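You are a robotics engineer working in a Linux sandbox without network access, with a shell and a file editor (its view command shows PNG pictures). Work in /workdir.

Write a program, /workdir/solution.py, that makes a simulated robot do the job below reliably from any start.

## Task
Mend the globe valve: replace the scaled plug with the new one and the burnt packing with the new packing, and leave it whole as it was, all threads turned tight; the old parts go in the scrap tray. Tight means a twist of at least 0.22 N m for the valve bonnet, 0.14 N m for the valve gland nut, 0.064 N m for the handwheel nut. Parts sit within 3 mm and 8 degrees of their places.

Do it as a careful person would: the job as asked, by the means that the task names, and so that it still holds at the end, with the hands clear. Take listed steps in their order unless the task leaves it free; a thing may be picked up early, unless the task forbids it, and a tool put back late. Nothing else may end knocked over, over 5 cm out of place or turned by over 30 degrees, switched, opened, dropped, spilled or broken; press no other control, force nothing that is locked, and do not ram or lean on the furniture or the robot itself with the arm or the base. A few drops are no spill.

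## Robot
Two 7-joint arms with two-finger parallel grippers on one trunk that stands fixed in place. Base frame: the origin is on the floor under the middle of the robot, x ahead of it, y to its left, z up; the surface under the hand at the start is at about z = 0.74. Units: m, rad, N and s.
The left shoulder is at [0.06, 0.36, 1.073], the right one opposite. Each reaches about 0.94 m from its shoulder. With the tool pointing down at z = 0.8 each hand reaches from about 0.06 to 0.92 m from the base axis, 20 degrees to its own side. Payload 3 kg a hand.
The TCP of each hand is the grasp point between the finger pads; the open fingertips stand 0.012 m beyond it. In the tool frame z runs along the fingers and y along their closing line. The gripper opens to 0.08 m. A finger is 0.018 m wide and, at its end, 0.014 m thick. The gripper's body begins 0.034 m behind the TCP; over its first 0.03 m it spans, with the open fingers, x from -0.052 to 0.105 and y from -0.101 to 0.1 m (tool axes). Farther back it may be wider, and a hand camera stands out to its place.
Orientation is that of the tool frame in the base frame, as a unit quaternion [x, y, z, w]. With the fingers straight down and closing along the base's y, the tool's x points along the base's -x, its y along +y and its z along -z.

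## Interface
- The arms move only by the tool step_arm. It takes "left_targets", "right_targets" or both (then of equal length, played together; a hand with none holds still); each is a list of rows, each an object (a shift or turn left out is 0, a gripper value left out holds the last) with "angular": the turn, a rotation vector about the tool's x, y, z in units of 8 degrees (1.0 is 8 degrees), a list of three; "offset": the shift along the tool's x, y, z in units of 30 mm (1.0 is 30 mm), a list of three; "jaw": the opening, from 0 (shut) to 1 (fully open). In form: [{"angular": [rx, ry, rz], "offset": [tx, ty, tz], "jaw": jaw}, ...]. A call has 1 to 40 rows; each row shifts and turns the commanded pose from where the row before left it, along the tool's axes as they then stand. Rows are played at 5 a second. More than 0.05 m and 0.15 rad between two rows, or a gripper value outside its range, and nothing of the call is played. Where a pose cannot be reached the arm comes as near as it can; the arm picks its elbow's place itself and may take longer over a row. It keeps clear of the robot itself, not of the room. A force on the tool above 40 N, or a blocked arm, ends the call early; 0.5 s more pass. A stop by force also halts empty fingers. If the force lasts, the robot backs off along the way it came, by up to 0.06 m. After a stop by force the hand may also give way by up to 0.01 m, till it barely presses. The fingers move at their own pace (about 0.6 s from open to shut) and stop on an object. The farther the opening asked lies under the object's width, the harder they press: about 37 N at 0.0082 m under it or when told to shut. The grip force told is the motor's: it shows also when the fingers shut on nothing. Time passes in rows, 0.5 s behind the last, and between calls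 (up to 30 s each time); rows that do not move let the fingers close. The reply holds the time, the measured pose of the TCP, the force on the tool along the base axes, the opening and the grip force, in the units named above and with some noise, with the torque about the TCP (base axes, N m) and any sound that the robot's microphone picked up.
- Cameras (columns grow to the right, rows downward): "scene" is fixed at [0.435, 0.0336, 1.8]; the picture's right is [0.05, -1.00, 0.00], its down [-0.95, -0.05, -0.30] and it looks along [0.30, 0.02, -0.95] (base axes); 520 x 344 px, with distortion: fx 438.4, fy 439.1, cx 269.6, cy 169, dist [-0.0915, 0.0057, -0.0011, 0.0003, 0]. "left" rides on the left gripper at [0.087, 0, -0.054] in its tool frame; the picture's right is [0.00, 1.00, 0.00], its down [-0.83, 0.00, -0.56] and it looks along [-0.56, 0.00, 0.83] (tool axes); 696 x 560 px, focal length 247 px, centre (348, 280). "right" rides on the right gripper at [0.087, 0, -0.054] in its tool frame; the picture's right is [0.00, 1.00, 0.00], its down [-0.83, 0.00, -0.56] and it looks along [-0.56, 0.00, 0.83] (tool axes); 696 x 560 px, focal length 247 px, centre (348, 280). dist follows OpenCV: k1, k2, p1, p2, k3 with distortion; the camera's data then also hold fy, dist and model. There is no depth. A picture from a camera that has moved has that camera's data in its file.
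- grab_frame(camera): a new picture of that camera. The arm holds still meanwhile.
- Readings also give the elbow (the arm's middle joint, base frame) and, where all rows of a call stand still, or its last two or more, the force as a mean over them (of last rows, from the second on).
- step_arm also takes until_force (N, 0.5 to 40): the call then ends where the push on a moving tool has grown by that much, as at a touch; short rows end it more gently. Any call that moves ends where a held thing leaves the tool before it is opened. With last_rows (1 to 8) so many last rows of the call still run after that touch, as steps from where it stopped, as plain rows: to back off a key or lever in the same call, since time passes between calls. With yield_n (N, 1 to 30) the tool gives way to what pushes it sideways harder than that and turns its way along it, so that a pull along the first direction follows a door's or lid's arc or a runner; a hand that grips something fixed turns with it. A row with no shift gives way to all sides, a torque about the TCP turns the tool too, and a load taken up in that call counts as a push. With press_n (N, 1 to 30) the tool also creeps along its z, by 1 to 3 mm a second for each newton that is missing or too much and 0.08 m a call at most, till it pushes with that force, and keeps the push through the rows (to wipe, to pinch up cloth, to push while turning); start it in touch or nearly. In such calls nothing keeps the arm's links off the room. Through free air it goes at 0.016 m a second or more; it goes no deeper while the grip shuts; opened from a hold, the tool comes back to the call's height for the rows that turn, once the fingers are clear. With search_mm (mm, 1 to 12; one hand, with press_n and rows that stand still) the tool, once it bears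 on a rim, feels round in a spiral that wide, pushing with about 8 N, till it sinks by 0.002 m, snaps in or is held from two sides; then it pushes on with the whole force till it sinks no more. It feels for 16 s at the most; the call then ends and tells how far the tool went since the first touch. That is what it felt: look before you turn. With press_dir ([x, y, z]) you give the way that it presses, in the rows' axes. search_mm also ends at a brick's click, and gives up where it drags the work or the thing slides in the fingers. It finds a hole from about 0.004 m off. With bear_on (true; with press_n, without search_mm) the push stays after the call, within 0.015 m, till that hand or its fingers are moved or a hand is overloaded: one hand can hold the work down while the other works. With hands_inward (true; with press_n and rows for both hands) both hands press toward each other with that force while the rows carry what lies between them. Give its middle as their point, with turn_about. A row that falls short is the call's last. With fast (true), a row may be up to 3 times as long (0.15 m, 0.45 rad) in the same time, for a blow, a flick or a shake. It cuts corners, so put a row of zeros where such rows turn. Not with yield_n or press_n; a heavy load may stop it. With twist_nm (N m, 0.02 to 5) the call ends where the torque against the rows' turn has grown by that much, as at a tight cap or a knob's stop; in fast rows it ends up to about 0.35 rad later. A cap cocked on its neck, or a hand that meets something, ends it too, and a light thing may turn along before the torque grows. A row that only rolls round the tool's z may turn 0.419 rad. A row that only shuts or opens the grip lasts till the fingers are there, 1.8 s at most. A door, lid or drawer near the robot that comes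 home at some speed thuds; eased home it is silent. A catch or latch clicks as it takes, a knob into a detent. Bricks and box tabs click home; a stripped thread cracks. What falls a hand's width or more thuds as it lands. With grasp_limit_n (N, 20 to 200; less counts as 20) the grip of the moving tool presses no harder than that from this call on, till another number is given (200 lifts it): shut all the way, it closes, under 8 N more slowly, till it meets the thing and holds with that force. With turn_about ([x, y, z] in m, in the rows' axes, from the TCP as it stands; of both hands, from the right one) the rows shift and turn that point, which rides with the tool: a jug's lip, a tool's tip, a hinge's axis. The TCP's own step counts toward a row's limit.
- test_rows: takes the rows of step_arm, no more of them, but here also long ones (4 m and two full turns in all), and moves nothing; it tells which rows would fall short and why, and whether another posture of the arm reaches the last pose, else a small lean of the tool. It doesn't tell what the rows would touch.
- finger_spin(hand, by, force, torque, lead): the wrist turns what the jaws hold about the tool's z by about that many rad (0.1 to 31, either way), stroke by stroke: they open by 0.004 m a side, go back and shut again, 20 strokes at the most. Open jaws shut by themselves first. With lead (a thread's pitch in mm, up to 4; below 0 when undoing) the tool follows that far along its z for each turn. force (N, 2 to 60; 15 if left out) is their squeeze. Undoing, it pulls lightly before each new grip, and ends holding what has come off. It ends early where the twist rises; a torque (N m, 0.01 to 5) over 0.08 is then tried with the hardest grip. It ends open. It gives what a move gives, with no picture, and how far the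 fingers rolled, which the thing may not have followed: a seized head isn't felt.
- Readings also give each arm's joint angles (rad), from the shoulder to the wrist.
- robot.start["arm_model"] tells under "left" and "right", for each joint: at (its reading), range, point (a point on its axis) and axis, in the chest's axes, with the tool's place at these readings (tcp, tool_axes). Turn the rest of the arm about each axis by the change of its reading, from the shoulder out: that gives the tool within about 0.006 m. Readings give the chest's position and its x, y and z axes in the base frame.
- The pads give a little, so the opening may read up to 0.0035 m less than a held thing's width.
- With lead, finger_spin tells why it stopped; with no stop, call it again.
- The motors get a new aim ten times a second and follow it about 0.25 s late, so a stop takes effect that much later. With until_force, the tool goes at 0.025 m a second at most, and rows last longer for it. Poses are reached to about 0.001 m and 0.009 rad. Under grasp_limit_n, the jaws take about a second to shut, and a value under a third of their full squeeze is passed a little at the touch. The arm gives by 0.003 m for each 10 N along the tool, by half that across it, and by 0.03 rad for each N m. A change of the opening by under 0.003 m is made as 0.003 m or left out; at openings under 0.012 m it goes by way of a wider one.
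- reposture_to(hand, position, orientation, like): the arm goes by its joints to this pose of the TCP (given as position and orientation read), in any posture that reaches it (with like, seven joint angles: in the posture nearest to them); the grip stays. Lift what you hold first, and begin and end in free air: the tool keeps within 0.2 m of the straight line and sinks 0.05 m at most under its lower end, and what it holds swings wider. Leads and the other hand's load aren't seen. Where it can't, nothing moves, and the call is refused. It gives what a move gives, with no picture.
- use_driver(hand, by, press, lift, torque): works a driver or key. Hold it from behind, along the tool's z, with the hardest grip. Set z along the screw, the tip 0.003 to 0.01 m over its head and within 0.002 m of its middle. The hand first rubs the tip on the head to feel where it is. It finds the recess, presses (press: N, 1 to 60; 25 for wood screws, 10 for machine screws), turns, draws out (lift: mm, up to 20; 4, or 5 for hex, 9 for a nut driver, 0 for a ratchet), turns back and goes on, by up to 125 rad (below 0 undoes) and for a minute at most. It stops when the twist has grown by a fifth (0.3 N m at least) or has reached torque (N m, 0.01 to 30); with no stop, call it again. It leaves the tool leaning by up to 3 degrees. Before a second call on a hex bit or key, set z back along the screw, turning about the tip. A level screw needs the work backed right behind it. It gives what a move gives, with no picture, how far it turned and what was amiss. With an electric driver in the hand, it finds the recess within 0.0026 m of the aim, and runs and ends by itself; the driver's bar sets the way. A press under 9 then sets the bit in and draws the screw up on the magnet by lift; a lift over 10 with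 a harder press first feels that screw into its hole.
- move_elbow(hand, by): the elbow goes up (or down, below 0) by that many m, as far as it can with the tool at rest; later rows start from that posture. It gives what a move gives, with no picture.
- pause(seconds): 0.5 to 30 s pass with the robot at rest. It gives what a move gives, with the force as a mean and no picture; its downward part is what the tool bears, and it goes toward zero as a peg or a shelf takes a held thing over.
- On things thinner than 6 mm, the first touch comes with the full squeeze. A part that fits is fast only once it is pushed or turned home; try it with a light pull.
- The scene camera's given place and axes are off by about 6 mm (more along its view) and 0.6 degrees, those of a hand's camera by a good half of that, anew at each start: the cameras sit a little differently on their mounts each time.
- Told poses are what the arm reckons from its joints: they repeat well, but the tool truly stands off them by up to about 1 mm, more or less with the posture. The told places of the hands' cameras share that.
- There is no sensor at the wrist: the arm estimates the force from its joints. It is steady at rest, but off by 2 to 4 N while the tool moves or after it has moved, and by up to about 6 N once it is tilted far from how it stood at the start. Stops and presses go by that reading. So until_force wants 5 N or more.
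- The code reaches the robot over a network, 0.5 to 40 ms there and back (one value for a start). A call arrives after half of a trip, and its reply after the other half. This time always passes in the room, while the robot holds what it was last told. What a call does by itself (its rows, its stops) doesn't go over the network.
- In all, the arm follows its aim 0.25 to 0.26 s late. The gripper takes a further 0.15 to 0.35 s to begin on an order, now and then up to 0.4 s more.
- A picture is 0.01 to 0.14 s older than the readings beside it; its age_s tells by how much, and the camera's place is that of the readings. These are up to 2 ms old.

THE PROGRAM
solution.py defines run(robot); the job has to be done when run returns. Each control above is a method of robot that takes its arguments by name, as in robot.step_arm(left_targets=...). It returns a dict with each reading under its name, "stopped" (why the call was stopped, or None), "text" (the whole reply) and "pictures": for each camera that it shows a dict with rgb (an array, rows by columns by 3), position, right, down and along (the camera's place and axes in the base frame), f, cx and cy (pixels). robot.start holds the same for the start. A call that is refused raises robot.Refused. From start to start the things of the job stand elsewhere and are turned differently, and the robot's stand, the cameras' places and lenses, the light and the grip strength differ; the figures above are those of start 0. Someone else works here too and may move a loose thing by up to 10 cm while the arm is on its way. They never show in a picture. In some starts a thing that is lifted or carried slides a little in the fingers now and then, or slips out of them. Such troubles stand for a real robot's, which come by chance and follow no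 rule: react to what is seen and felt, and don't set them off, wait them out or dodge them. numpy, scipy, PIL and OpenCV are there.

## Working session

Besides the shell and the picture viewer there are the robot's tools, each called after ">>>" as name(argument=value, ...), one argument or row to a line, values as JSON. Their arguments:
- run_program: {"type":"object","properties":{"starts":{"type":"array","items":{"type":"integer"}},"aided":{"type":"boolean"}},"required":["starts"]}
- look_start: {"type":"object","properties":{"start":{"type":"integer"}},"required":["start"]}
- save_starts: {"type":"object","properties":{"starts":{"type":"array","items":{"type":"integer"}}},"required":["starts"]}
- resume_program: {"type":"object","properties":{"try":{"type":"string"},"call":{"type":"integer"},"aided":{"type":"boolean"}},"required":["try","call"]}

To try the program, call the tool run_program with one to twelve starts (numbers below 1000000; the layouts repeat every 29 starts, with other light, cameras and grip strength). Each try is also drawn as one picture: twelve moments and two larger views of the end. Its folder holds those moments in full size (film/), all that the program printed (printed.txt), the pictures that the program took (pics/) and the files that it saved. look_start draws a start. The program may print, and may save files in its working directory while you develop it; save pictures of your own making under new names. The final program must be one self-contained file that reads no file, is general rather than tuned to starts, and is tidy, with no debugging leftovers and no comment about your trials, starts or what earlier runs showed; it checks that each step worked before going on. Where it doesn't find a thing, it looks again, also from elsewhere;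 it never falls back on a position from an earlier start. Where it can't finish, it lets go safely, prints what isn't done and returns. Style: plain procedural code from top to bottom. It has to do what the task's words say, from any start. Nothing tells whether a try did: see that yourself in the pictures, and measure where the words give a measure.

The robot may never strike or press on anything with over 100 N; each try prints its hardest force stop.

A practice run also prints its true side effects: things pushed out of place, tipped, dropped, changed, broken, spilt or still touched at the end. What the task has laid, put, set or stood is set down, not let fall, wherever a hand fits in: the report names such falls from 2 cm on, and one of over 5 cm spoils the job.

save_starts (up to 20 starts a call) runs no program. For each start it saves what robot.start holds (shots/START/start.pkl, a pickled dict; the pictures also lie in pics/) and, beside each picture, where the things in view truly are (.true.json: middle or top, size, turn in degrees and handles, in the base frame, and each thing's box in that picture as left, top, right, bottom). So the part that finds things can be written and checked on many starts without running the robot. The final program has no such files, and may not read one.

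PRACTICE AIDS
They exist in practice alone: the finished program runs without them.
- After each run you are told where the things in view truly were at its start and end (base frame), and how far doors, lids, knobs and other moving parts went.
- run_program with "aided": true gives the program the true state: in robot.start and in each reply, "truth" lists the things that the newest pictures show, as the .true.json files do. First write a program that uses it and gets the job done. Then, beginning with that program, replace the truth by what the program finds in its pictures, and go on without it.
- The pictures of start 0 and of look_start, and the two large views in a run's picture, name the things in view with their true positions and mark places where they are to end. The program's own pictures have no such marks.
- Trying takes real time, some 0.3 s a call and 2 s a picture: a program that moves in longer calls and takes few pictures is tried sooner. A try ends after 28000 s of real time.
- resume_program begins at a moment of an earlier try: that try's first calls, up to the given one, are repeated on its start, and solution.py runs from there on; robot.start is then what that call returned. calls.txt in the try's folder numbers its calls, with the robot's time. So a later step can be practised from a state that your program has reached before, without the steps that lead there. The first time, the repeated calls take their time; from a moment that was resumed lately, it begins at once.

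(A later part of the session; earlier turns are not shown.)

```bash
cd /workdir; cat src/d_see.py src/d_find.py
```

```text
# ---------------------------------------------------------------- pictures

def view_of(picture, camera, point, axes):
    """A picture taken with the tool at this pose: the camera's place and maps of the colours and edges."""
    colours = cv2.GaussianBlur(picture['rgb'].astype(np.float32), (0, 0), 0.7) / camera['white']
    tones = np.sqrt(colours + 0.05)
    vivid = tones + CHROMA * (tones - tones.mean(2, keepdims=True))
    dx, dy = (cv2.Sobel(vivid, cv2.CV_32F, *order, scale=0.125) for order in ((1, 0), (0, 1)))
    edges = np.dstack([(dx * dx - dy * dy).mean(2), (2 * dx * dy).mean(2), (dx * dx + dy * dy).mean(2)])
    grain = cv2.GaussianBlur(edges[..., :2] / (edges[..., 2:] + FAINT ** 2), (0, 0), 0.6)
    logs = np.log(colours + 0.02)
    hues = np.dstack([logs.mean(2), logs[..., 0] - logs[..., 1], logs[..., 1] - logs[..., 2]])
    return dict(eye=point + axes @ camera['place'], axes=axes @ camera['axes'], focal=picture['f'],
                centre=np.array([picture['cx'], picture['cy']]) - 0.5, hues=hues, edges=edges, grain=grain,
                clear=np.ones(colours.shape[:2], np.float32))


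def project(view, points):
    local = (points - view['eye']) @ view['axes']
    return view['centre'] + view['focal'] * local[..., :2] / np.maximum(local[..., 2:], 1e-3)


def sample(image, pixels, method=cv2.INTER_LINEAR):
    """Values of an image at an array of pixels with one or two leading axes."""
    if pixels.ndim == 2:
        return sample(image, pixels[None], method)[0]
    return cv2.remap(image, np.asarray(pixels, np.float32), None, method)


def hull(pixels):
    return cv2.convexHull(pixels.clip(-3000, 3000).round().astype(np.int32))


def blank_out(view, points):
    points = points[(points - view['eye']) @ view['axes'][:, 2] > 0.01]
    if len(points):
        cv2.fillConvexPoly(view['clear'], hull(project(view, points)), 0)


def look(hand):
    """A new view from a hand, with the parts of it that the hands hide left out."""
    call('pause', seconds=0.5)
    view = view_of(call('grab_frame', camera=hand)['pictures'][hand], cameras[hand], *tool(hand))
    for which in {hand, link['holding'] or hand}:
        (point, axes), fingers = tool(which), finger_points(reading(which, 'opening'))
        for side in (-1, 1):
            for piece in (fingers[:, 2] >= -0.006, fingers[:, 2] <= -0.006):
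                blank_out(view, point + fingers[piece & (side * fingers[:, 1] > 0)] @ axes.T)
        blank_out(view, point + box_points((-0.03, 0.03), (-0.1, 0.1), (-0.08, -0.03)) @ axes.T)
    return view


def likeness(hues, colour, shade=0.0):
    """How near some hues come to a colour in some depth of shadow, from 0 to 1."""
    mean, spread = np.float32(COLOURS[colour][:2])
    mean[0] -= shade
    return np.exp(-0.5 * (((hues - mean) / spread) ** 2).sum(-1))


# ---------------------------------------------------------------- fitting outlines to edges

def dashes(corners, spacing=0.0012):
    """An outline is a set of short dashes, each given by its two ends. These run along a path."""
    paths = [np.linspace(a, b, int(np.linalg.norm(np.subtract(b, a)) / spacing) + 2)
             for a, b in zip(corners, corners[1:])]
    return np.vstack([np.stack([path[:-1], path[1:]], 1) for path in paths])


def ring(radius, z, spacing=0.0012):
    angles = np.linspace(0, TURN, int(TURN * radius / spacing) + 8)
    path = np.column_stack([radius * np.cos(angles), radius * np.sin(angles), np.full(len(angles), z)])
    return np.stack([path[:-1], path[1:]], 1)


def unhidden(sections, outline, eye):
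    """The dashes that a turned shape does not hide from the eye."""
    solid = np.zeros((800, 140), np.uint8)
    for section in sections:
        cv2.fillPoly(solid, [np.round(4000 * section).astype(np.int32)], 1)
    solid = cv2.erode(solid, np.ones((3, 3), np.uint8))
    middle = outline.mean(1)
    way = (eye - middle) / np.linalg.norm(eye - middle, axis=1, keepdims=True)
    rays = middle[:, None] + way[:, None] * np.arange(0.001, 0.09, 0.001)[:, None]
    places = 4000 * np.dstack([np.hypot(rays[..., 0], rays[..., 1]), rays[..., 2]])
    return outline[~sample(solid, places, cv2.INTER_NEAREST).any(1)]


def turned_outline(sections, eye):
    """The rims and the sides of a turned shape as seen from a point in its own frame."""
    outline = [ring(radius, z) for section in sections for radius, z in section if radius > 0]
    toward, away = np.arctan2(eye[1], eye[0]), np.hypot(eye[0], eye[1])
    for section in sections:
        for (r0, z0), (r1, z1) in zip(section, section[1:]):
            if z1 > z0 + 0.002:
                cosine = (r0 + (r1 - r0) / (z1 - z0) * (eye[2] - z0)) / max(away, 1e-6)
                for angle in toward + np.array([-1, 1]) * np.arccos(cosine) if abs(cosine) < 1 else []:
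                    outline.append(dashes([r0 * heading(angle) + UP * z0, r1 * heading(angle) + UP * z1]))
    return unhidden(sections, np.vstack(outline), eye)


def normals_of(pixels):
    """Unit normals of projected dashes, and their doubled angles as the edge maps hold them."""
    angle = np.arctan2(*(pixels[:, 0] - pixels[:, 1]).T * [[-1], [1]])
    return np.column_stack([np.cos(angle), np.sin(angle)]), np.column_stack([np.cos(2 * angle), np.sin(2 * angle)])


def match(view, outline, shifts):
    """How well an outline lies on edges of the picture, from -1 to 1, for each of some shifts."""
    ends = project(view, outline + shifts.mean(0))
    lengths = np.linalg.norm(ends[:, 0] - ends[:, 1], axis=1)
    middles, moves = (np.float32(points @ view['axes']).T for points in (outline.mean(1) - view['eye'], shifts))
    x, y, depth = middles[:, None] + moves[..., None]
    scale = np.float32(view['focal']) / np.maximum(depth, 1e-3)
    pixels = cv2.merge([x * scale + float(view['centre'][0]), y * scale + float(view['centre'][1])])
    weights = sample(view['clear'], pixels) * np.float32(lengths / lengths.sum())
    grain = (sample(view['grain'], pixels) * weights[..., None]).reshape(len(shifts), -1)
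    return grain @ normals_of(ends)[1].ravel() / np.maximum(weights.sum(1), 0.6)


def snap(view, pixels, reach):
    """For each projected dash, the best edge across it: its pixel, the normal and a weight."""
    middle, (normal, doubled) = pixels.mean(1), normals_of(pixels)
    steps = np.arange(-reach, reach + 0.1, 0.25)
    edges = sample(view['edges'], middle[:, None] + steps[:, None] * normal[:, None], cv2.INTER_CUBIC)
    strength = (edges[..., :2] * doubled[:, None]).sum(2).clip(0)
    inner = strength[:, 1:-1]
    worth = (inner >= strength[:, :-2]) * (inner > strength[:, 2:]) * inner / (inner + 4 * FAINT ** 2)
    best = (worth * np.exp(-(steps[1:-1] / reach) ** 2)).argmax(1)
    weight = worth[np.arange(len(best)), best] * sample(view['clear'], middle)
    return middle + steps[1:-1][best, None] * normal, normal, weight


def settle(view, outline_of, guess, spread):
    """Adjusts some values, each free by about its spread, till the outline lies on the edges."""
    values = guess = np.array(guess, float)
    for reach in (3.5, 2.5, 1.75, 1.75):
        target, normal, weight = snap(view, project(view, outline_of(values)), reach)

        def errors(trial):
            misses = ((project(view, outline_of(trial).mean(1)) - target) * normal).sum(1)
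            return np.append(weight * misses / (1 + misses ** 2) ** 0.25, 2 * (trial - guess) / spread)
        values = least_squares(errors, values, x_scale=spread, max_nfev=8).x
    return values


def grid(reach, spacing, height=0.0):
    return box_points((-reach, reach), (-reach, reach), (-height, height), spacing)


def pad_outline(opening):
    """The straight edges of the two black pads, in the tool's frame."""
    pad = np.vstack([dashes(np.array(path) / 1000 + PAD_SHIFT, 0.0007) for path in (
        [(9, 1.8, 12), (9, 9.38, 12), (9, 9.38, -2.4)],
        [(7, 7.96, -3.39), (-7.44, 7.96, -3.39), (-7.44, -0.24, -3.39), (-7.44, -0.24, 1.6)])]) + [0, opening / 2, 0]
    return np.vstack([pad, pad * [1, -1, 1]])


def calibrate(hand):
    """Finds how the camera really sits on the hand from where it sees the pads. False if it can't make them out."""
    picture = call('grab_frame', camera=hand)['pictures'][hand]
    point, axes = tool(hand)
    camera = {'place': axes.T @ (picture['position'] - point),
              'axes': axes.T @ np.column_stack([picture['right'], picture['down'], picture['along']]),
              'white': np.median(picture['rgb'][:280].reshape(-1, 3), 0).astype(np.float32)}
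    view = view_of(picture, camera, np.zeros(3), np.eye(3))
    pads, shifts = pad_outline(reading(hand, 'opening')), grid(0.013, 0.001, 0.013)
    scores = np.concatenate([match(view, pads[::2], some) for some in np.array_split(shifts, 4)])

    def roll(values):
        return Rotation.from_rotvec(values[3] * camera['axes'][:, 2]).as_matrix()
    values = settle(view, lambda trial: pads @ roll(trial).T + trial[:3], [*shifts[scores.argmax()], 0],
                    np.full(4, 0.01))
    camera.update(place=roll(values).T @ (camera['place'] - values[:3]), axes=roll(values).T @ camera['axes'])
    if scores.max() > 0.6:
        cameras[hand] = camera
    return hand in cameras


# ---------------------------------------------------------------- finding things

def sections_of(heights):
    """The half sections of some parts that stand on one axis at these heights, in metres."""
    return [np.array(SECTIONS[name]) / 1000 + [0, z] for name, z in heights.items()]


def shape(name, bonnet_at=0.0):
    """The sections of a part that is off the valve; the spindle keeps its bonnet."""
    return sections_of({name: 0.0, 'bonnet': bonnet_at} if name == 'spindle' else {name: 0.0})


def underside(name, axis):
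    """How far a part reaches below its foot when its axis points this way."""
    radius, z = np.vstack(shape(name)).T
    return (radius * np.hypot(axis[0], axis[1]) - z * axis[2]).max()


def middle_of(name, foot, axes):
    return foot + axes[:, 2] * PARTS[name]['tall'] / 2


def level_map(middle, reach):
    """A square of points, level with and round a point, as rows along x and columns along y."""
    steps = np.arange(-reach, reach, MAP_CELL)
    return middle + np.dstack(np.meshgrid(steps, steps, [0.0], indexing='ij'))


def candidates(views, colour, middle, reach, size):
    """Places level with a point where the views agree on a patch of a colour, the likeliest first."""
    points, total, weight = level_map(middle, reach), 0, 0
    for view in views:
        pixels = project(view, points)
        seen = sample(view['clear'], pixels) * (0.2 / np.linalg.norm(points - view['eye'], axis=2)) ** 2
        busy = cv2.GaussianBlur(np.linalg.norm(view['grain'], axis=2), (0, 0), 2) if size < 0.01 else 1
        alike = np.dstack([likeness(view['hues'], colour, shade) * busy for shade in SHADES])
        total, weight = total + seen[..., None] * sample(alike, pixels), weight + seen[..., None]
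    near, round_about = (cv2.GaussianBlur(total / (weight + 0.1), (0, 0), k * size / MAP_CELL) for k in (1, 3))
    worth = (near - 1.5 * round_about).max(2)
    peaks = (worth == cv2.dilate(worth, np.ones((13, 13)))) & (worth > 0.01)
    return points[peaks][np.argsort(-worth[peaks])]


def best_views(views, point, count):
    """The views that show a point from nearest and are least hidden round it."""
    def worth(view):
        clear = sample(view['clear'], project(view, point + grid(0.015, 0.005)))
        return clear.mean() / np.linalg.norm(view['eye'] - point)
    return sorted(views, key=worth)[-count:]


def scan(views, outlines, shifts):
    """The best match over some shifts, and that shift; each view has its own outline."""
    scores = [match(view, outline, shifts) for view, outline in zip(views, outlines)]
    scores = (np.mean(scores, 0) + np.max(scores, 0)) / 2
    return scores.max(), shifts[scores.argmax()]


def fit_rigid(views, outline, middle, shifts, yaws):
    """The match, place and yaw of an outline of straight edges."""
    best = (-1, middle, 0.0)
    for yaw in yaws:
        score, shift = scan(views, [outline @ spin(yaw).T + middle] * len(views), shifts)
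        best = max(best, (score, middle + shift, yaw), key=lambda fit: fit[0])
    return best


def rectangle(x, y, z, spacing=0.003):
    return dashes([(-x, -y, z), (x, -y, z), (x, y, z), (-x, y, z), (-x, -y, z)], spacing)


def find_tray(views, middle, reach):
    rim = rectangle(*(TRAY_SIZE / 2 - 0.001), 0.021, 0.005)
    shifts, yaws = grid(0.024, 0.002), np.radians(np.arange(0, 180, 3))
    fits = [fit_rigid(best_views(views, point, 2), rim, point - UP * 0.01, shifts, yaws)
            for point in candidates(views, 'yellow', middle + UP * 0.01, reach, 0.03)[:3]]
    score, middle, yaw = max(fits, key=lambda fit: fit[0], default=(0, None, None))
    if score > 0.3:
        scene['tray'] = middle, yaw
    return score > 0.3


def in_tray(point):
    middle, yaw = scene['tray']
    return (np.abs((point - middle) @ spin(yaw))[:2] < TRAY_SIZE / 2).all()


def find_leaflet(views):
    half = LEAFLET_WIDTH / 2
    corners = [(0.06, -half, 0.15), (0, -half, 0.001), (0, half, 0.001), (0.06, half, 0.15)]
    ahead, yaws = box_points((0.06, 0.35), (0, 0), (0, 0), 0.001), np.radians(np.arange(-25, 25, 0.5))
    score, middle, yaw = fit_rigid(views, dashes(corners[1:3], 0.006), scene['valve'], ahead, yaws)
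    aside = np.outer(np.arange(-0.2, 0.2, 0.002), heading(yaw + np.pi / 2))
    if score > 0.3:
        scene['leaflet'] = fit_rigid(views, dashes(corners, 0.006), middle, aside, [yaw])[1:]


def map_table(views):
    """Notes for each place on the table how far it is from anything that is not bare table."""
    points = level_map(scene['valve'], 0.6)
    bare = np.max([sample(likeness(view['hues'], 'table') * view['clear'], project(view, points))
                   for view in views], 0)
    bare = cv2.medianBlur((bare > 0.25).astype(np.uint8), 11)
    scene['bare'] = points[0, 0], MAP_CELL * cv2.distanceTransform(bare, cv2.DIST_L2, 5)


def fit_valve(views, foot, shifts):
    """The best match and shift of the valve as it is built up now, or with a lost part still on it; and the outline."""
    fits = []
    for extra in [{}] + [standing(name, rest_height(name)) for name in lost if name in PARTS]:
        sections = sections_of({'body': 0.0, **fitted, **extra})
        outlines = [turned_outline(sections, view['eye'] - foot) + foot for view in views]
        fits.append((*scan(views, [outline[::2] for outline in outlines], shifts), outlines[0]))
    return max(fits, key=lambda fit: fit[0])


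def find_valve(views, middle, reach):
    """Looks for the valve, built up as far as it now is, within a reach of a point."""
    fits = [(0, middle)]
    for point in candidates(views, 'copper', middle + UP * 0.06, reach, 0.015)[:3]:
        foot = point - UP * 0.06
        score, shift, _ = fit_valve(views, foot, grid(0.04, 0.0012))
        fits.append((score, foot + shift))
    score, foot = max(fits, key=lambda fit: fit[0])
    if score > 0.3:
        scene['valve'] = foot
        see_valve_yaw(views)
    return score > 0.3


def see_valve_yaw(views):
    clamps = np.vstack([rectangle(0.026, 0.0058, 0.065) + [0, y, 0] for y in (-0.0438, 0.0438)])
    outline = np.vstack([clamps, rectangle(0.044, 0.0695, 0.018)])
    score, _, yaw = fit_rigid(views, outline, scene['valve'], grid(0.002, 0.001), np.radians(np.arange(-90, 90)))
    if score > 0.3:
        scene['valve yaw'] = yaw


def see_valve(hand):
    """Returns a view of the valve, and finds its axis afresh unless a lost part may be hiding it."""
    view, foot = look(hand), scene['valve']
    score, shift, outline = fit_valve([view], foot, grid(0.008, 0.0007))
    if score < 0.3:
        if not find_valve([view], foot, 0.16):
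            lost['valve'] = foot
        raise Setback('the valve is not where it was')
    if all('plug' in name for name in lost.keys() & PARTS.keys()):
        shift = settle(view, lambda trial: outline + trial, shift, np.array([0.003, 0.003, 0.0001]))
        scene['valve'] = foot + shift * [1, 1, 0]
    return view


def silhouette(view, sections, foot, axes):
    """The pixels that a turned shape covers."""
    covered = np.zeros(view['clear'].shape, np.uint8)
    for section in sections:
        rims = [project(view, ring(radius, z, 0.004)[:, 0] @ axes.T + foot) for radius, z in section]
        for pair in zip(rims, rims[1:]):
            cv2.fillConvexPoly(covered, hull(np.vstack(pair)), 1)
    return covered


def unexplained(view, name):
    """A view without the things that might be mistaken for a part."""
    view, valve = {**view, 'clear': view['clear'].copy()}, scene['valve']
    solids = [(shape(other), part['foot'], part['axes']) for other, part in loose.items() if other != name]
    for solid in [(sections_of({'body': 0.0, **fitted}), valve, np.eye(3)), *solids]:
        view['clear'] *= 1 - silhouette(view, *solid)
    for side in (-1, 1):
        clamp = box_points((-0.032, 0.032), (0.038 * side, 0.05 * side), (0.06, 0.071))
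        blank_out(view, valve + clamp @ spin(scene['valve yaw']).T)
    if 'leaflet' in scene:
        middle, yaw = scene['leaflet']
        wedge = box_points((0, 0.16), (-LEAFLET_WIDTH / 2 - 0.01, LEAFLET_WIDTH / 2 + 0.01), (0, 0.1), 0.02)
        blank_out(view, middle + wedge[wedge[:, 0] >= 0.4 * wedge[:, 2]] @ spin(yaw).T)
    return view


def tint(view, name, foot, axes):
    """How well a loose part's colour fills its silhouette and ends there, from 0 to 1. Steel is like the table."""
    inside, colour = silhouette(view, shape(name), foot, axes), PARTS[name]['colour']
    outside = cv2.dilate(inside, np.ones((11, 11))) - cv2.dilate(inside, np.ones((5, 5)))
    regions = [view['hues'][region * view['clear'] > 0] for region in (inside, outside)]
    within, beyond = (np.array([likeness(hues, colour, shade).sum() / max(len(hues), 9) for shade in SHADES])
                      for hues in regions)
    return np.clip((within - beyond * (colour != 'steel')).max() / COLOURS[colour][2], 0, 1)


def height_on_valve(view, name):
    """The height at which the view shows a part on the valve, or None. The spindle is known by its bonnet."""
    valve, rest, fits = scene['valve'], rest_height(name), [(0.3, None)]
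    shown = 'bonnet' if name == 'spindle' else name
    others = sections_of({'body': 0.0, **fitted})
    for z in np.arange(rest - 0.003, min(rest + 0.05, SPINDLE_TIP + 0.004), 0.0005):
        outline = turned_outline(sections_of({shown: standing(name, z)[shown]}), view['eye'] - valve)
        outline = unhidden(others, outline, view['eye'] - valve)
        if len(outline):
            within = sample(view['hues'], project(view, valve + outline.mean(1) * [0.85, 0.85, 1]))
            coloured = min(max(likeness(within, PARTS[shown]['colour'], shade).mean() for shade in SHADES) / 0.25, 1)
            across = np.outer(np.linspace(-0.001, 0.001, 5), view['axes'][:, 0])
            fits.append((scan([view], [outline + valve], across)[0] * coloured, z))
    return max(fits, key=lambda fit: fit[0])[1]


def resting(name, point, tilt, toward):
    """Foot and axes of a part that rests over a point of a floor, with its axis tilted toward a heading."""
    axes = spin(toward) @ Rotation.from_rotvec([0, tilt, 0]).as_matrix()
    return point - axes[:, 2] * [1, 1, 0] * PARTS[name]['tall'] / 2 + UP * underside(name, axes[:, 2]), axes


def part_outline(view, name, foot, axes):
    """The outline of a loose part in its own frame."""
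    return turned_outline(shape(name), (view['eye'] - foot) @ axes)


def stances(name):
    """The tilts and headings in which a part may come to rest."""
    headings = np.arange(0, np.pi if name in REVERSIBLE else TURN, np.pi / 12)
    tilts = np.radians([80, 98] if 'plug' in name else [] if name in ('wheel', 'washer') else [90])
    flipped = [(np.pi, 0.0)] if name in ('nut', 'wheel', 'gland') else []
    return [(0.0, 0.0)] + flipped + [(tilt, toward) for tilt in tilts for toward in headings]


def fit_loose(views, name, point, reach):
    """Fits of a part in each stance round a point, the best first: score, the point under it, tilt and heading."""
    point, fits = np.array([*point[:2], floor_under(point, 0.0) + 0.0045]), []
    shifts = grid(reach, 1.7 * np.linalg.norm(views[-1]['eye'] - point) / views[-1]['focal'])
    shifts = np.vstack([shifts - UP * 0.0045, shifts + UP * 0.0045])
    for tilt, toward in stances(name):
        foot, axes = resting(name, point, tilt, toward)
        outlines = [part_outline(view, name, foot, axes)[::2] @ axes.T + foot for view in views]
        score, shift = scan(views, outlines, shifts)
        score *= max(tint(view, name, foot + shift, axes) for view in views)
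        fits.append((score, point + shift, tilt, toward))
        if fits[0][0] > 0.68:
            break
    return sorted(fits, key=lambda fit: -fit[0])


def floor_under(point, z):
    """The height of what a part rests on that is seen over a point at about a height."""
    if in_tray(point):
        return FLOORS['tray']
    if (np.abs((point - scene['valve']) @ spin(scene['valve yaw']))[:2] < BASE_SIZE / 2).all():
        return FLOORS['base']
    return FLOORS['board' if z > TABLE + 0.006 and clutter_gap(point[None])[0] < 0.01 else 'table']


def refine(view, name, fit):
    """Makes a fit exact and puts it on a floor."""
    _, point, tilt, toward = fit
    outline = part_outline(view, name, *resting(name, point, tilt, toward))

    def placed(values):
        foot, axes = resting(name, values[:3], *values[3:])
        return outline @ axes.T + foot
    lying = 0 < tilt < np.pi
    play = [0.15 if lying and PARTS[name]['tall'] > 0.04 else 0.0001, 0.15 if lying else 0.0001]
    values = settle(view, placed, [*point, tilt, toward], np.array([0.01, 0.01, 0.01, *play]))
    floor = floor_under(values[:3], values[2])
    values[:3] += (values[:3] - view['eye']) * (floor - values[2]) / (values[2] - view['eye'][2])
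    values = settle(view, placed, values, np.array([0.01, 0.01, 0.0001, *play]))
    score = match(view, placed(values), np.zeros((1, 3)))[0] * tint(view, name, *resting(name, values[:3], *values[3:]))
    return score, np.array([*values[:2], floor]), *values[3:]


def likely_places(views, name, middle, reach, count):
    """For each patch of a part's colour its fits there, the best patch first."""
    level = np.array([*middle[:2], TABLE + 0.003 + min(PARTS[name]['tall'] / 2, 0.015)])
    points = candidates(views, PARTS[name]['colour'], level, reach, min(PARTS[name]['wide'] / 3, 0.009))
    points = [point for point in points[:60] if gap(point[None] + UP * 0.014, name)[0] > 0.002
              and min(distance(hand, point) for hand in SIDE) < 0.95]
    places = [fit_loose(best_views(views, point, 2), name, point, 0.01 + PARTS[name]['tall'] / 6)
              for point in points[:count]]
    return sorted(places, key=lambda fits: -fits[0][0])


def see_loose(view, name, near):
    """Finds a loose part exactly in a close view, at or about a point. Its score, or zero if it is not there."""
    view = unexplained(view, name)
    fits = [refine(view, name, fit) for fit in fit_loose([view], name, near, 0.014)[:4]]
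    if max(fit[0] for fit in fits) < 0.65:
        fits += [refine(view, name, fit) for some in likely_places([view], name, near, 0.13, 4)[:2] for fit in some[:4]]
    score, point, tilt, toward = max(fits, key=lambda fit: fit[0] + 0.03 * (fit[2] < 0.1))
    if score < PARTS[name]['least']:
        return 0.0
    foot, axes = resting(name, point, tilt, toward)
    if name == 'wheel':
        axes = spin(spoke_yaw(view, foot + axes[:, 2] * 0.005) - toward) @ axes
    forget(name)
    loose[name] = {'foot': foot, 'axes': axes, 'floor': point[2]}
    return score


def spoke_yaw(view, middle):
    """The yaw of the handwheel's four spokes."""
    angles = np.radians(np.arange(360))
    rays = np.column_stack([np.cos(angles), np.sin(angles), 0 * angles])
    points = middle + UP * 0.0015 + rays * np.linspace(0.016, 0.019, 4)[:, None, None]
    red = likeness(sample(view['hues'], project(view, points)), 'red').mean(0)
    return np.angle(red @ np.exp(4j * angles)) / 4


def see_held(hand, view):
    """Corrects how the held part sits in the fingers, if the view shows that it has slid or swung between the pads."""
    grip, (point, axes) = held[hand], tool(hand)
    name, pivot = grip['name'], np.array([0, 0, 0.005])
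    outline = turned_outline(shape(name, -BONNET_HANG), ((view['eye'] - point) @ axes - grip['foot']) @ grip['axes'])
    slides, fits = box_points((-0.008, 0.008), (0, 0), (-0.003, 0.02), 0.0005), []
    for angle in np.radians(np.arange(-24, 25, 3)):
        turn = Rotation.from_rotvec([0, angle, 0]).as_matrix()
        foot, inside = pivot + turn @ (grip['foot'] - pivot), turn @ grip['axes']
        scores = match(view, (outline @ inside.T + foot) @ axes.T + point, slides @ axes.T)
        scores -= 0.2 * (np.abs(slides[:, 0]) > 0.0002) + 0.12 * (angle != 0) + 8 * np.abs(slides[:, 2])
        fits.append((scores.max(), foot + slides[scores.argmax()], inside))
    score, foot, inside = max(fits, key=lambda fit: fit[0])
    if score > 0.25:
        grip.update(foot=foot, axes=inside)
```

```bash
cd /workdir; cat src/d_search.py src/e_handle.py
```

```text
# ---------------------------------------------------------------- looking about

def look_from(hand, point, yaw=0.0):
    """A view with the open hand upright at a point, or as near to it as the arm reaches."""
    point = point - max(distance(hand, point) - 0.75, 0) * heading(bearing(hand, point))
    travel(hand, make_pose(point, yaw), 0.08)
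    return look(hand)


def look_at(point):
    """A view of a place on the table from as low as there is room for."""
    hand = min(SIDE, key=lambda hand: distance(hand, point))
    yaw = bearing(hand, point)
    over = np.array([*point[:2], TABLE]) - max(distance(hand, point) - 0.75, 0.02) * heading(yaw)
    heights = [z for z in (0.08, 0.11, 0.15) if room(make_pose(over + UP * z, yaw), 0.08) > 0.025]
    return look_from(hand, over + UP * min(heights, default=0.24), yaw)


def look_round(turn=0.0):
    """Views of the table on both sides of the valve and in front of it."""
    return [look_from(hand, scene['valve'] + [x, y, 0.25], turn * SIDE[hand]) for hand, x, y in (
        ('left', -0.2, 0.3), ('left', -0.02, 0.33), ('left', -0.05, 0.12), ('left', -0.25, 0.05),
        ('right', -0.2, -0.2), ('right', -0.03, -0.2))]


def search_valve():
    """Looks for the valve with both hands, from one place after another."""
    for ahead, aside in ((0.46, -0.14), (0.40, -0.26), (0.55, -0.05)):
        views = []
        for hand in SIDE:
            point = link['shoulder'][hand] + [ahead, aside * SIDE[hand], -0.03]
            travel(hand, make_pose(point, 0.0), 0.08)
            if hand in cameras or calibrate(hand):
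                views.append(look(hand))
        if len(views) == 2 and find_valve(views, np.array([0.65, 0, TABLE]), 0.35):
            lost.pop('valve', None)
            return
    raise Setback('the valve is not to be seen')


def search_tray():
    for turn in (0.0, 0.4):
        if find_tray(look_round(turn), scene['valve'], 0.55):
            lost.pop('tray', None)
            return
    raise Setback('the scrap tray is not to be seen')


def search_on_valve(name):
    """Looks from two sides whether a part is on the valve, and notes its height there."""
    hand = valve_hands()[0]
    for turn in (0.0, -0.7):
        view = over_valve(hand, SPINDLE_TIP + 0.03, bearing(hand, scene['valve']) + turn * SIDE[hand], 0.08)
        height = height_on_valve(view, name)
        if height is not None:
            note_fitted(name, height)
            return True
    return False


def promising(views, name):
    """The places on the table where some views may show a part."""
    places = likely_places([unexplained(view, name) for view in views], name, scene['valve'], 0.55, 10)
    return [fits[0][1] for fits in places[:4] if fits[0][0] > 0.15]


def search_table(name, first):
    """Takes a close look at some places, then all over the table, till it sees a part beyond doubt or has seen all."""
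    best, sighting = 0.0, None
    for turn in (None, 0.0, 0.4):
        for place in first if turn is None else promising(look_round(turn), name):
            score = see_loose(look_at(place), name, place)
            if score > PARTS[name]['least'] + 0.15:
                return True
            if score > best:
                best, sighting = score, loose[name]
        if sighting and turn is not None:
            loose[name] = sighting
            return True
    return False


def search(name):
    """Looks for something that is lost: on the valve, round where it was last, then all over the table."""
    if name in ('valve', 'tray'):
        return search_valve() if name == 'valve' else search_tray()
    last = lost[name]
    on_valve = np.linalg.norm((last - scene['valve'])[:2]) < 0.03 and search_on_valve(name)
    if not on_valve and not search_table(name, [last]):
        print(f'The {name} is nowhere to be seen.')
        del lost[name]


def survey():
    """Finds the valve, the tray, the leaflet, the bare parts of the table and the two spares."""
    search_valve()
    views = look_round()
    find_valve(best_views(views, scene['valve'] + UP * 0.1, 3), scene['valve'], 0.05)
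    map_table(views)
    find_leaflet(views)
    if not find_tray(views, scene['valve'], 0.55):
        search_tray()
    for name in ('new plug', 'new packing'):
        if not search_table(name, promising(views, name)):
            raise Setback(f'the {name} is not to be seen')


# ---------------------------------------------------------------- picking up and setting down

def clearing(name):
    """The opening with which the fingers pass round a part."""
    return min(PARTS[name]['jaws'] + CLEARANCE, 0.08)


def close_on(hand, name, foot, axes):
    """Shuts the fingers and notes how the part sits in them."""
    width = set_jaws(hand, 0)
    point, tool_axes = tool(hand)
    foot, axes = tool_axes.T @ (foot - point), tool_axes.T @ axes
    if abs(width - width_across(name, axes[:, 2])) > 0.004:
        set_jaws(hand, width_across(name, axes[:, 2]) + CLEARANCE)
        lose(name, point)
        raise Setback(f'the fingers shut to {1000 * width:.1f} mm, which is not the {name}')
    if name in REVERSIBLE and axes[2, 2] > 0:
        foot, axes = foot + axes[:, 2] * PARTS[name]['tall'], axes * [1, -1, -1]
    if abs(axes[1, 2]) < 0.7:
        axes = Rotation.from_rotvec(swing(axes[:, 2], axes[:, 2] * [1, 0, 1])).as_matrix() @ axes
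    foot[1] -= middle_of(name, foot, axes)[1]
    forget(name)
    held[hand] = {'name': name, 'foot': foot, 'axes': axes, 'width': width}


def width_across(name, axis):
    """How wide a part is between the pads, given its axis in the tool's frame."""
    return PARTS[name]['tall' if abs(axis[1]) > 0.7 else 'jaws']


def standing_tilt(axis):
    """The tilt of the tool at which a part stands upright, given its axis in the tool's frame."""
    return np.pi / 2 if abs(axis[1]) > 0.7 else np.arctan2(-axis[0], -axis[2])


def held_foot(hand):
    point, axes = tool(hand)
    return point + axes @ held[hand]['foot']


def let_go(hand):
    grip = held.pop(hand)
    set_jaws(hand, grip['width'] + CLEARANCE)


def carrying_pose(hand, foot, yaw):
    """The pose with this yaw that has the held part upright on that foot."""
    pose = make_pose(foot, yaw, standing_tilt(held[hand]['axes'][:, 2]))
    return shifted(pose, -axes_of(pose) @ held[hand]['foot'])


def wrist_in_reach(hand, pose):
    fingers = axes_of(pose)[:, 2]
    wrist = pose[:3] - 0.207 * fingers - link['shoulder'][hand]
    along = wrist @ fingers
    return np.hypot(np.sqrt(wrist @ wrist - along ** 2) - 0.088, along) < REACH - 0.08


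def awkwardness(hand, pose, opening, skip=None):
    """What a pose near the table costs: much where the hand barely fits, without end where it can't go."""
    if not wrist_in_reach(hand, pose) or not wrist_in_reach(hand, at_height(pose, TRAVEL)):
        return np.inf
    space, ahead = room(pose, opening, skip), bearing(hand, pose[:3])
    fingers = axes_of(pose)[:, 2]
    inward = np.hypot(*fingers[:2]) - fingers @ heading(ahead)
    cost = 0.2 * abs(pose[3] - ahead) + inward - 60 * min(space, 0.025) + TIGHT * (space < 0.004)
    return cost if space > -0.001 else np.inf


def first_reachable(hand, choices):
    """Of choices that begin with a cost and a pose, the cheapest that the arm can get to from above."""
    for choice in sorted(choices, key=lambda choice: choice[0])[:12]:
        if choice[0] < np.inf:
            go_home(OTHER[hand])
            high = max(aim[hand][2], TRAVEL)
            if reachable(hand, at_height(aim[hand], high), at_height(choice[1], TRAVEL), choice[1]):
                return choice
    return None


def lowest_finger(pose):
    """How far the fingertips reach below the TCP."""
    return -(finger_points(0) @ axes_of(pose).T)[:, 2].min()


def grasp_point(name, yaw):
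    """The point of a loose part that the pads should cover: near its top if it is long, else its middle."""
    part, size = loose[name], PARTS[name]
    axis = part['axes'][:, 2]
    near_top = size['tall'] > 0.02 and axis[2] > -0.7 and abs(axis @ heading(yaw + np.pi / 2)) < 0.7
    return part['foot'] + axis * (size['grip'] - 0.004 if near_top else size['tall'] / 2)


def grasp_pose(name, yaw, tilt):
    pose = make_pose(grasp_point(name, yaw), yaw, tilt)
    pose = shifted(pose, -0.004 * axes_of(pose)[:, 2])
    return at_height(pose, max(pose[2], loose[name]['floor'] + lowest_finger(pose) + 0.001))


def grasp_choices(hand, name):
    """Ways to take a loose part, in four ranks: straight from above, fit to stand it up with, other, and tight."""
    part, ranks = loose[name], ([], [], [], [])
    axis, middle = part['axes'][:, 2], mid_yaw(hand, part['foot'])
    yaws = middle + np.radians(np.arange(-150, 151, 15))
    if abs(axis[2]) < 0.7:
        yaws = middle + wrap(np.arctan2(axis[1], axis[0]) + np.arange(4) * np.pi / 2 - middle)
    for yaw in yaws[np.abs(yaws - middle) < 2.7]:
        for tilt in np.radians([0, 9, 14, 18, 22, 26, -9, -16, -22, -27, -32, -38, -48]):
            pose = grasp_pose(name, yaw, tilt)
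            inside = axis @ axes_of(pose)
            needed = standing_tilt(-inside if name in REVERSIBLE and inside[2] > 0 else inside)
            opening = width_across(name, inside) + CLEARANCE
            tips = finger_points(opening) @ axes_of(pose).T + pose[:3]
            cost = awkwardness(hand, pose, opening, name) + 6 * np.mean(clutter_gap(tips) < -0.01)
            cost += 3 * sum(abs(wrap(yaw - bad, np.pi)) < 0.6 for bad in scene['blocked'].get(name, []))
            rank = 3 if cost > TIGHT / 2 else 0 if abs(needed) < 0.05 else 1 if -1.33 < needed < 0.82 else 2
            ranks[rank].append((cost + 2 * abs(needed if rank == 1 else tilt), pose, yaw, tilt))
    return ranks


def pick_up(hand, name, yaw, tilt):
    """Takes a loose part in a way that was planned for how it was last seen."""
    pose, before = grasp_pose(name, yaw, tilt), loose[name]
    opening = width_across(name, before['axes'][:, 2] @ axes_of(pose)) + CLEARANCE
    middle = middle_of(name, before['foot'], before['axes'])
    travel(hand, shifted(pose, UP * (0.05 + 0.06 * max(tilt, 0))), opening)
    if not see_loose(look(hand), name, middle):
        lose(name, middle)
        raise Setback(f'the {name} is not where it was')
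    part = loose[name]
    old_axis, axis = before['axes'][:, 2], part['axes'][:, 2]
    alike = abs(old_axis @ axis) if name in REVERSIBLE else old_axis @ axis
    if alike < 0.9 or np.linalg.norm(middle_of(name, part['foot'], part['axes']) - middle) > 0.015:
        raise Setback(f'the {name} has moved')
    if abs(axis[2]) < 0.7:
        yaw += wrap(np.arctan2(axis[1], axis[0]) - yaw, np.pi / 2)
    pose = grasp_pose(name, yaw, tilt)
    glide(hand, shifted(pose, UP * 0.02))
    on_floor = pose[2] - lowest_finger(pose) < part['floor'] + 0.002
    if feel(hand, shifted(pose, -UP * 0.004 * on_floor), step=0.001 if on_floor else 0.004):
        if tool(hand)[0][2] - lowest_finger(pose) > grasp_point(name, yaw)[2] + 0.0005:
            scene['blocked'].setdefault(name, []).append(yaw)
            raise Setback(f'something is in the way of the fingers at the {name}')
        move(hand, shifted(aim[hand], UP * min(0.0012, PARTS[name]['tall'] / 10)))
    close_on(hand, name, part['foot'], part['axes'])
    glide(hand, shifted(aim[hand], UP * 0.03))


def placing_pose(hand, spot, yaw, tilt):
    """The pose in which the held part is over a spot and either it or a fingertip touches down."""
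    grip, pose = held[hand], make_pose(spot, yaw, tilt)
    foot, axes = axes_of(pose) @ grip['foot'], axes_of(pose) @ grip['axes']
    depth = max(underside(grip['name'], axes[:, 2]) - foot[2], lowest_finger(pose))
    return shifted(pose, UP * depth - middle_of(grip['name'], foot, axes) * [1, 1, 0])


def placing_tilts(hand):
    """Tilts of the tool for standing the held part, then for laying it; a squat part settles by itself."""
    upright = standing_tilt(held[hand]['axes'][:, 2])
    slacks = np.radians([0, 8, 15, 22] if PARTS[held[hand]['name']]['tall'] < 0.035 else [0])
    goals = (upright, upright - np.copysign(np.pi / 2, upright))
    return [goal - np.clip(goal, -slack, slack) for goal in goals for slack in slacks]


def placing_choices(hand, spot, tilt):
    """Ways to set the held part down; one that will lie should have its foot pointing away from the arm."""
    choices, away = [], heading(bearing(hand, spot) + 0.7 * SIDE[hand])
    for yaw in mid_yaw(hand, spot) + np.radians(np.arange(-150, 151, 15)):
        pose = placing_pose(hand, spot, yaw, tilt)
        pointing = axes_of(pose) @ held[hand]['axes'][:, 2] @ away
        choices.append((awkwardness(hand, pose, held[hand]['width'] + CLEARANCE) + pointing, pose, yaw))
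    return choices


def set_down(hand, spot, view=None):
    """Sets the held part on a spot of the table or the tray, upright if that can be done."""
    name = held[hand]['name']
    see_held(hand, view or look(hand))
    for tilt in placing_tilts(hand):
        choice = first_reachable(hand, placing_choices(hand, spot, tilt))
        if choice:
            break
    else:
        raise Setback(f'there is no way to set the {name} down')
    pose = choice[1]
    travel(hand, shifted(pose, UP * (0.018 + BONNET_HANG * (name == 'spindle'))))
    feel(hand, shifted(pose, -UP * 0.008))
    let_go(hand)
    lose(name, spot)
    glide(hand, shifted(aim[hand], UP * (0.05 + 0.06 * max(tilt, 0))))
    if not see_loose(look(hand), name, spot):
        raise Setback(f'the {name} is not where it was set down')


def plan_grasp(name, hands):
    """The best hand, yaw and tilt for a loose part that is wanted upright in one of some hands."""
    nearest = sorted(SIDE, key=lambda hand: distance(hand, loose[name]['foot']))
    ranks = {hand: grasp_choices(hand, name) for hand in SIDE}
    for hand, rank in [(hand, 0) for hand in hands] + [(hand, rank) for rank in range(4) for hand in nearest]:
        choice = first_reachable(hand, ranks[hand][rank])
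        if choice:
            return hand, *choice[2:]
    lose(name, loose[name]['foot'])
    raise Setback(f'there is no way to take hold of the {name}')


def fetch(name, hands, upright=True):
    """Gets a loose part into one of these hands, by way of a nearer spot if it has to be taken anew."""
    if name not in loose:
        lose(name, scene['valve'])
        raise Setback(f'the {name} has not been found')
    for _ in range(5):
        hand, yaw, tilt = plan_grasp(name, hands)
        pick_up(hand, name, yaw, tilt)
        if hand in hands and (not upright or abs(standing_tilt(held[hand]['axes'][:, 2])) < 0.05):
            return hand
        set_down(hand, free_spot({hand, hands[0]}))
    raise Setback(f'the {name} does not come to stand')


def make_safe():
    """Lifts the hands clear, lets go of the wheel and sets down whatever is held."""
    for hand in SIDE:
        if hand != link['holding'] and hand not in link['home']:
            if hand not in held and reading(hand, 'finger_force') > 5:
                set_jaws(hand, reading(hand, 'opening') + CLEARANCE)
            rise(hand)
    release_wheel()
    for hand in list(held):
        set_down(hand, free_spot([hand]))
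```

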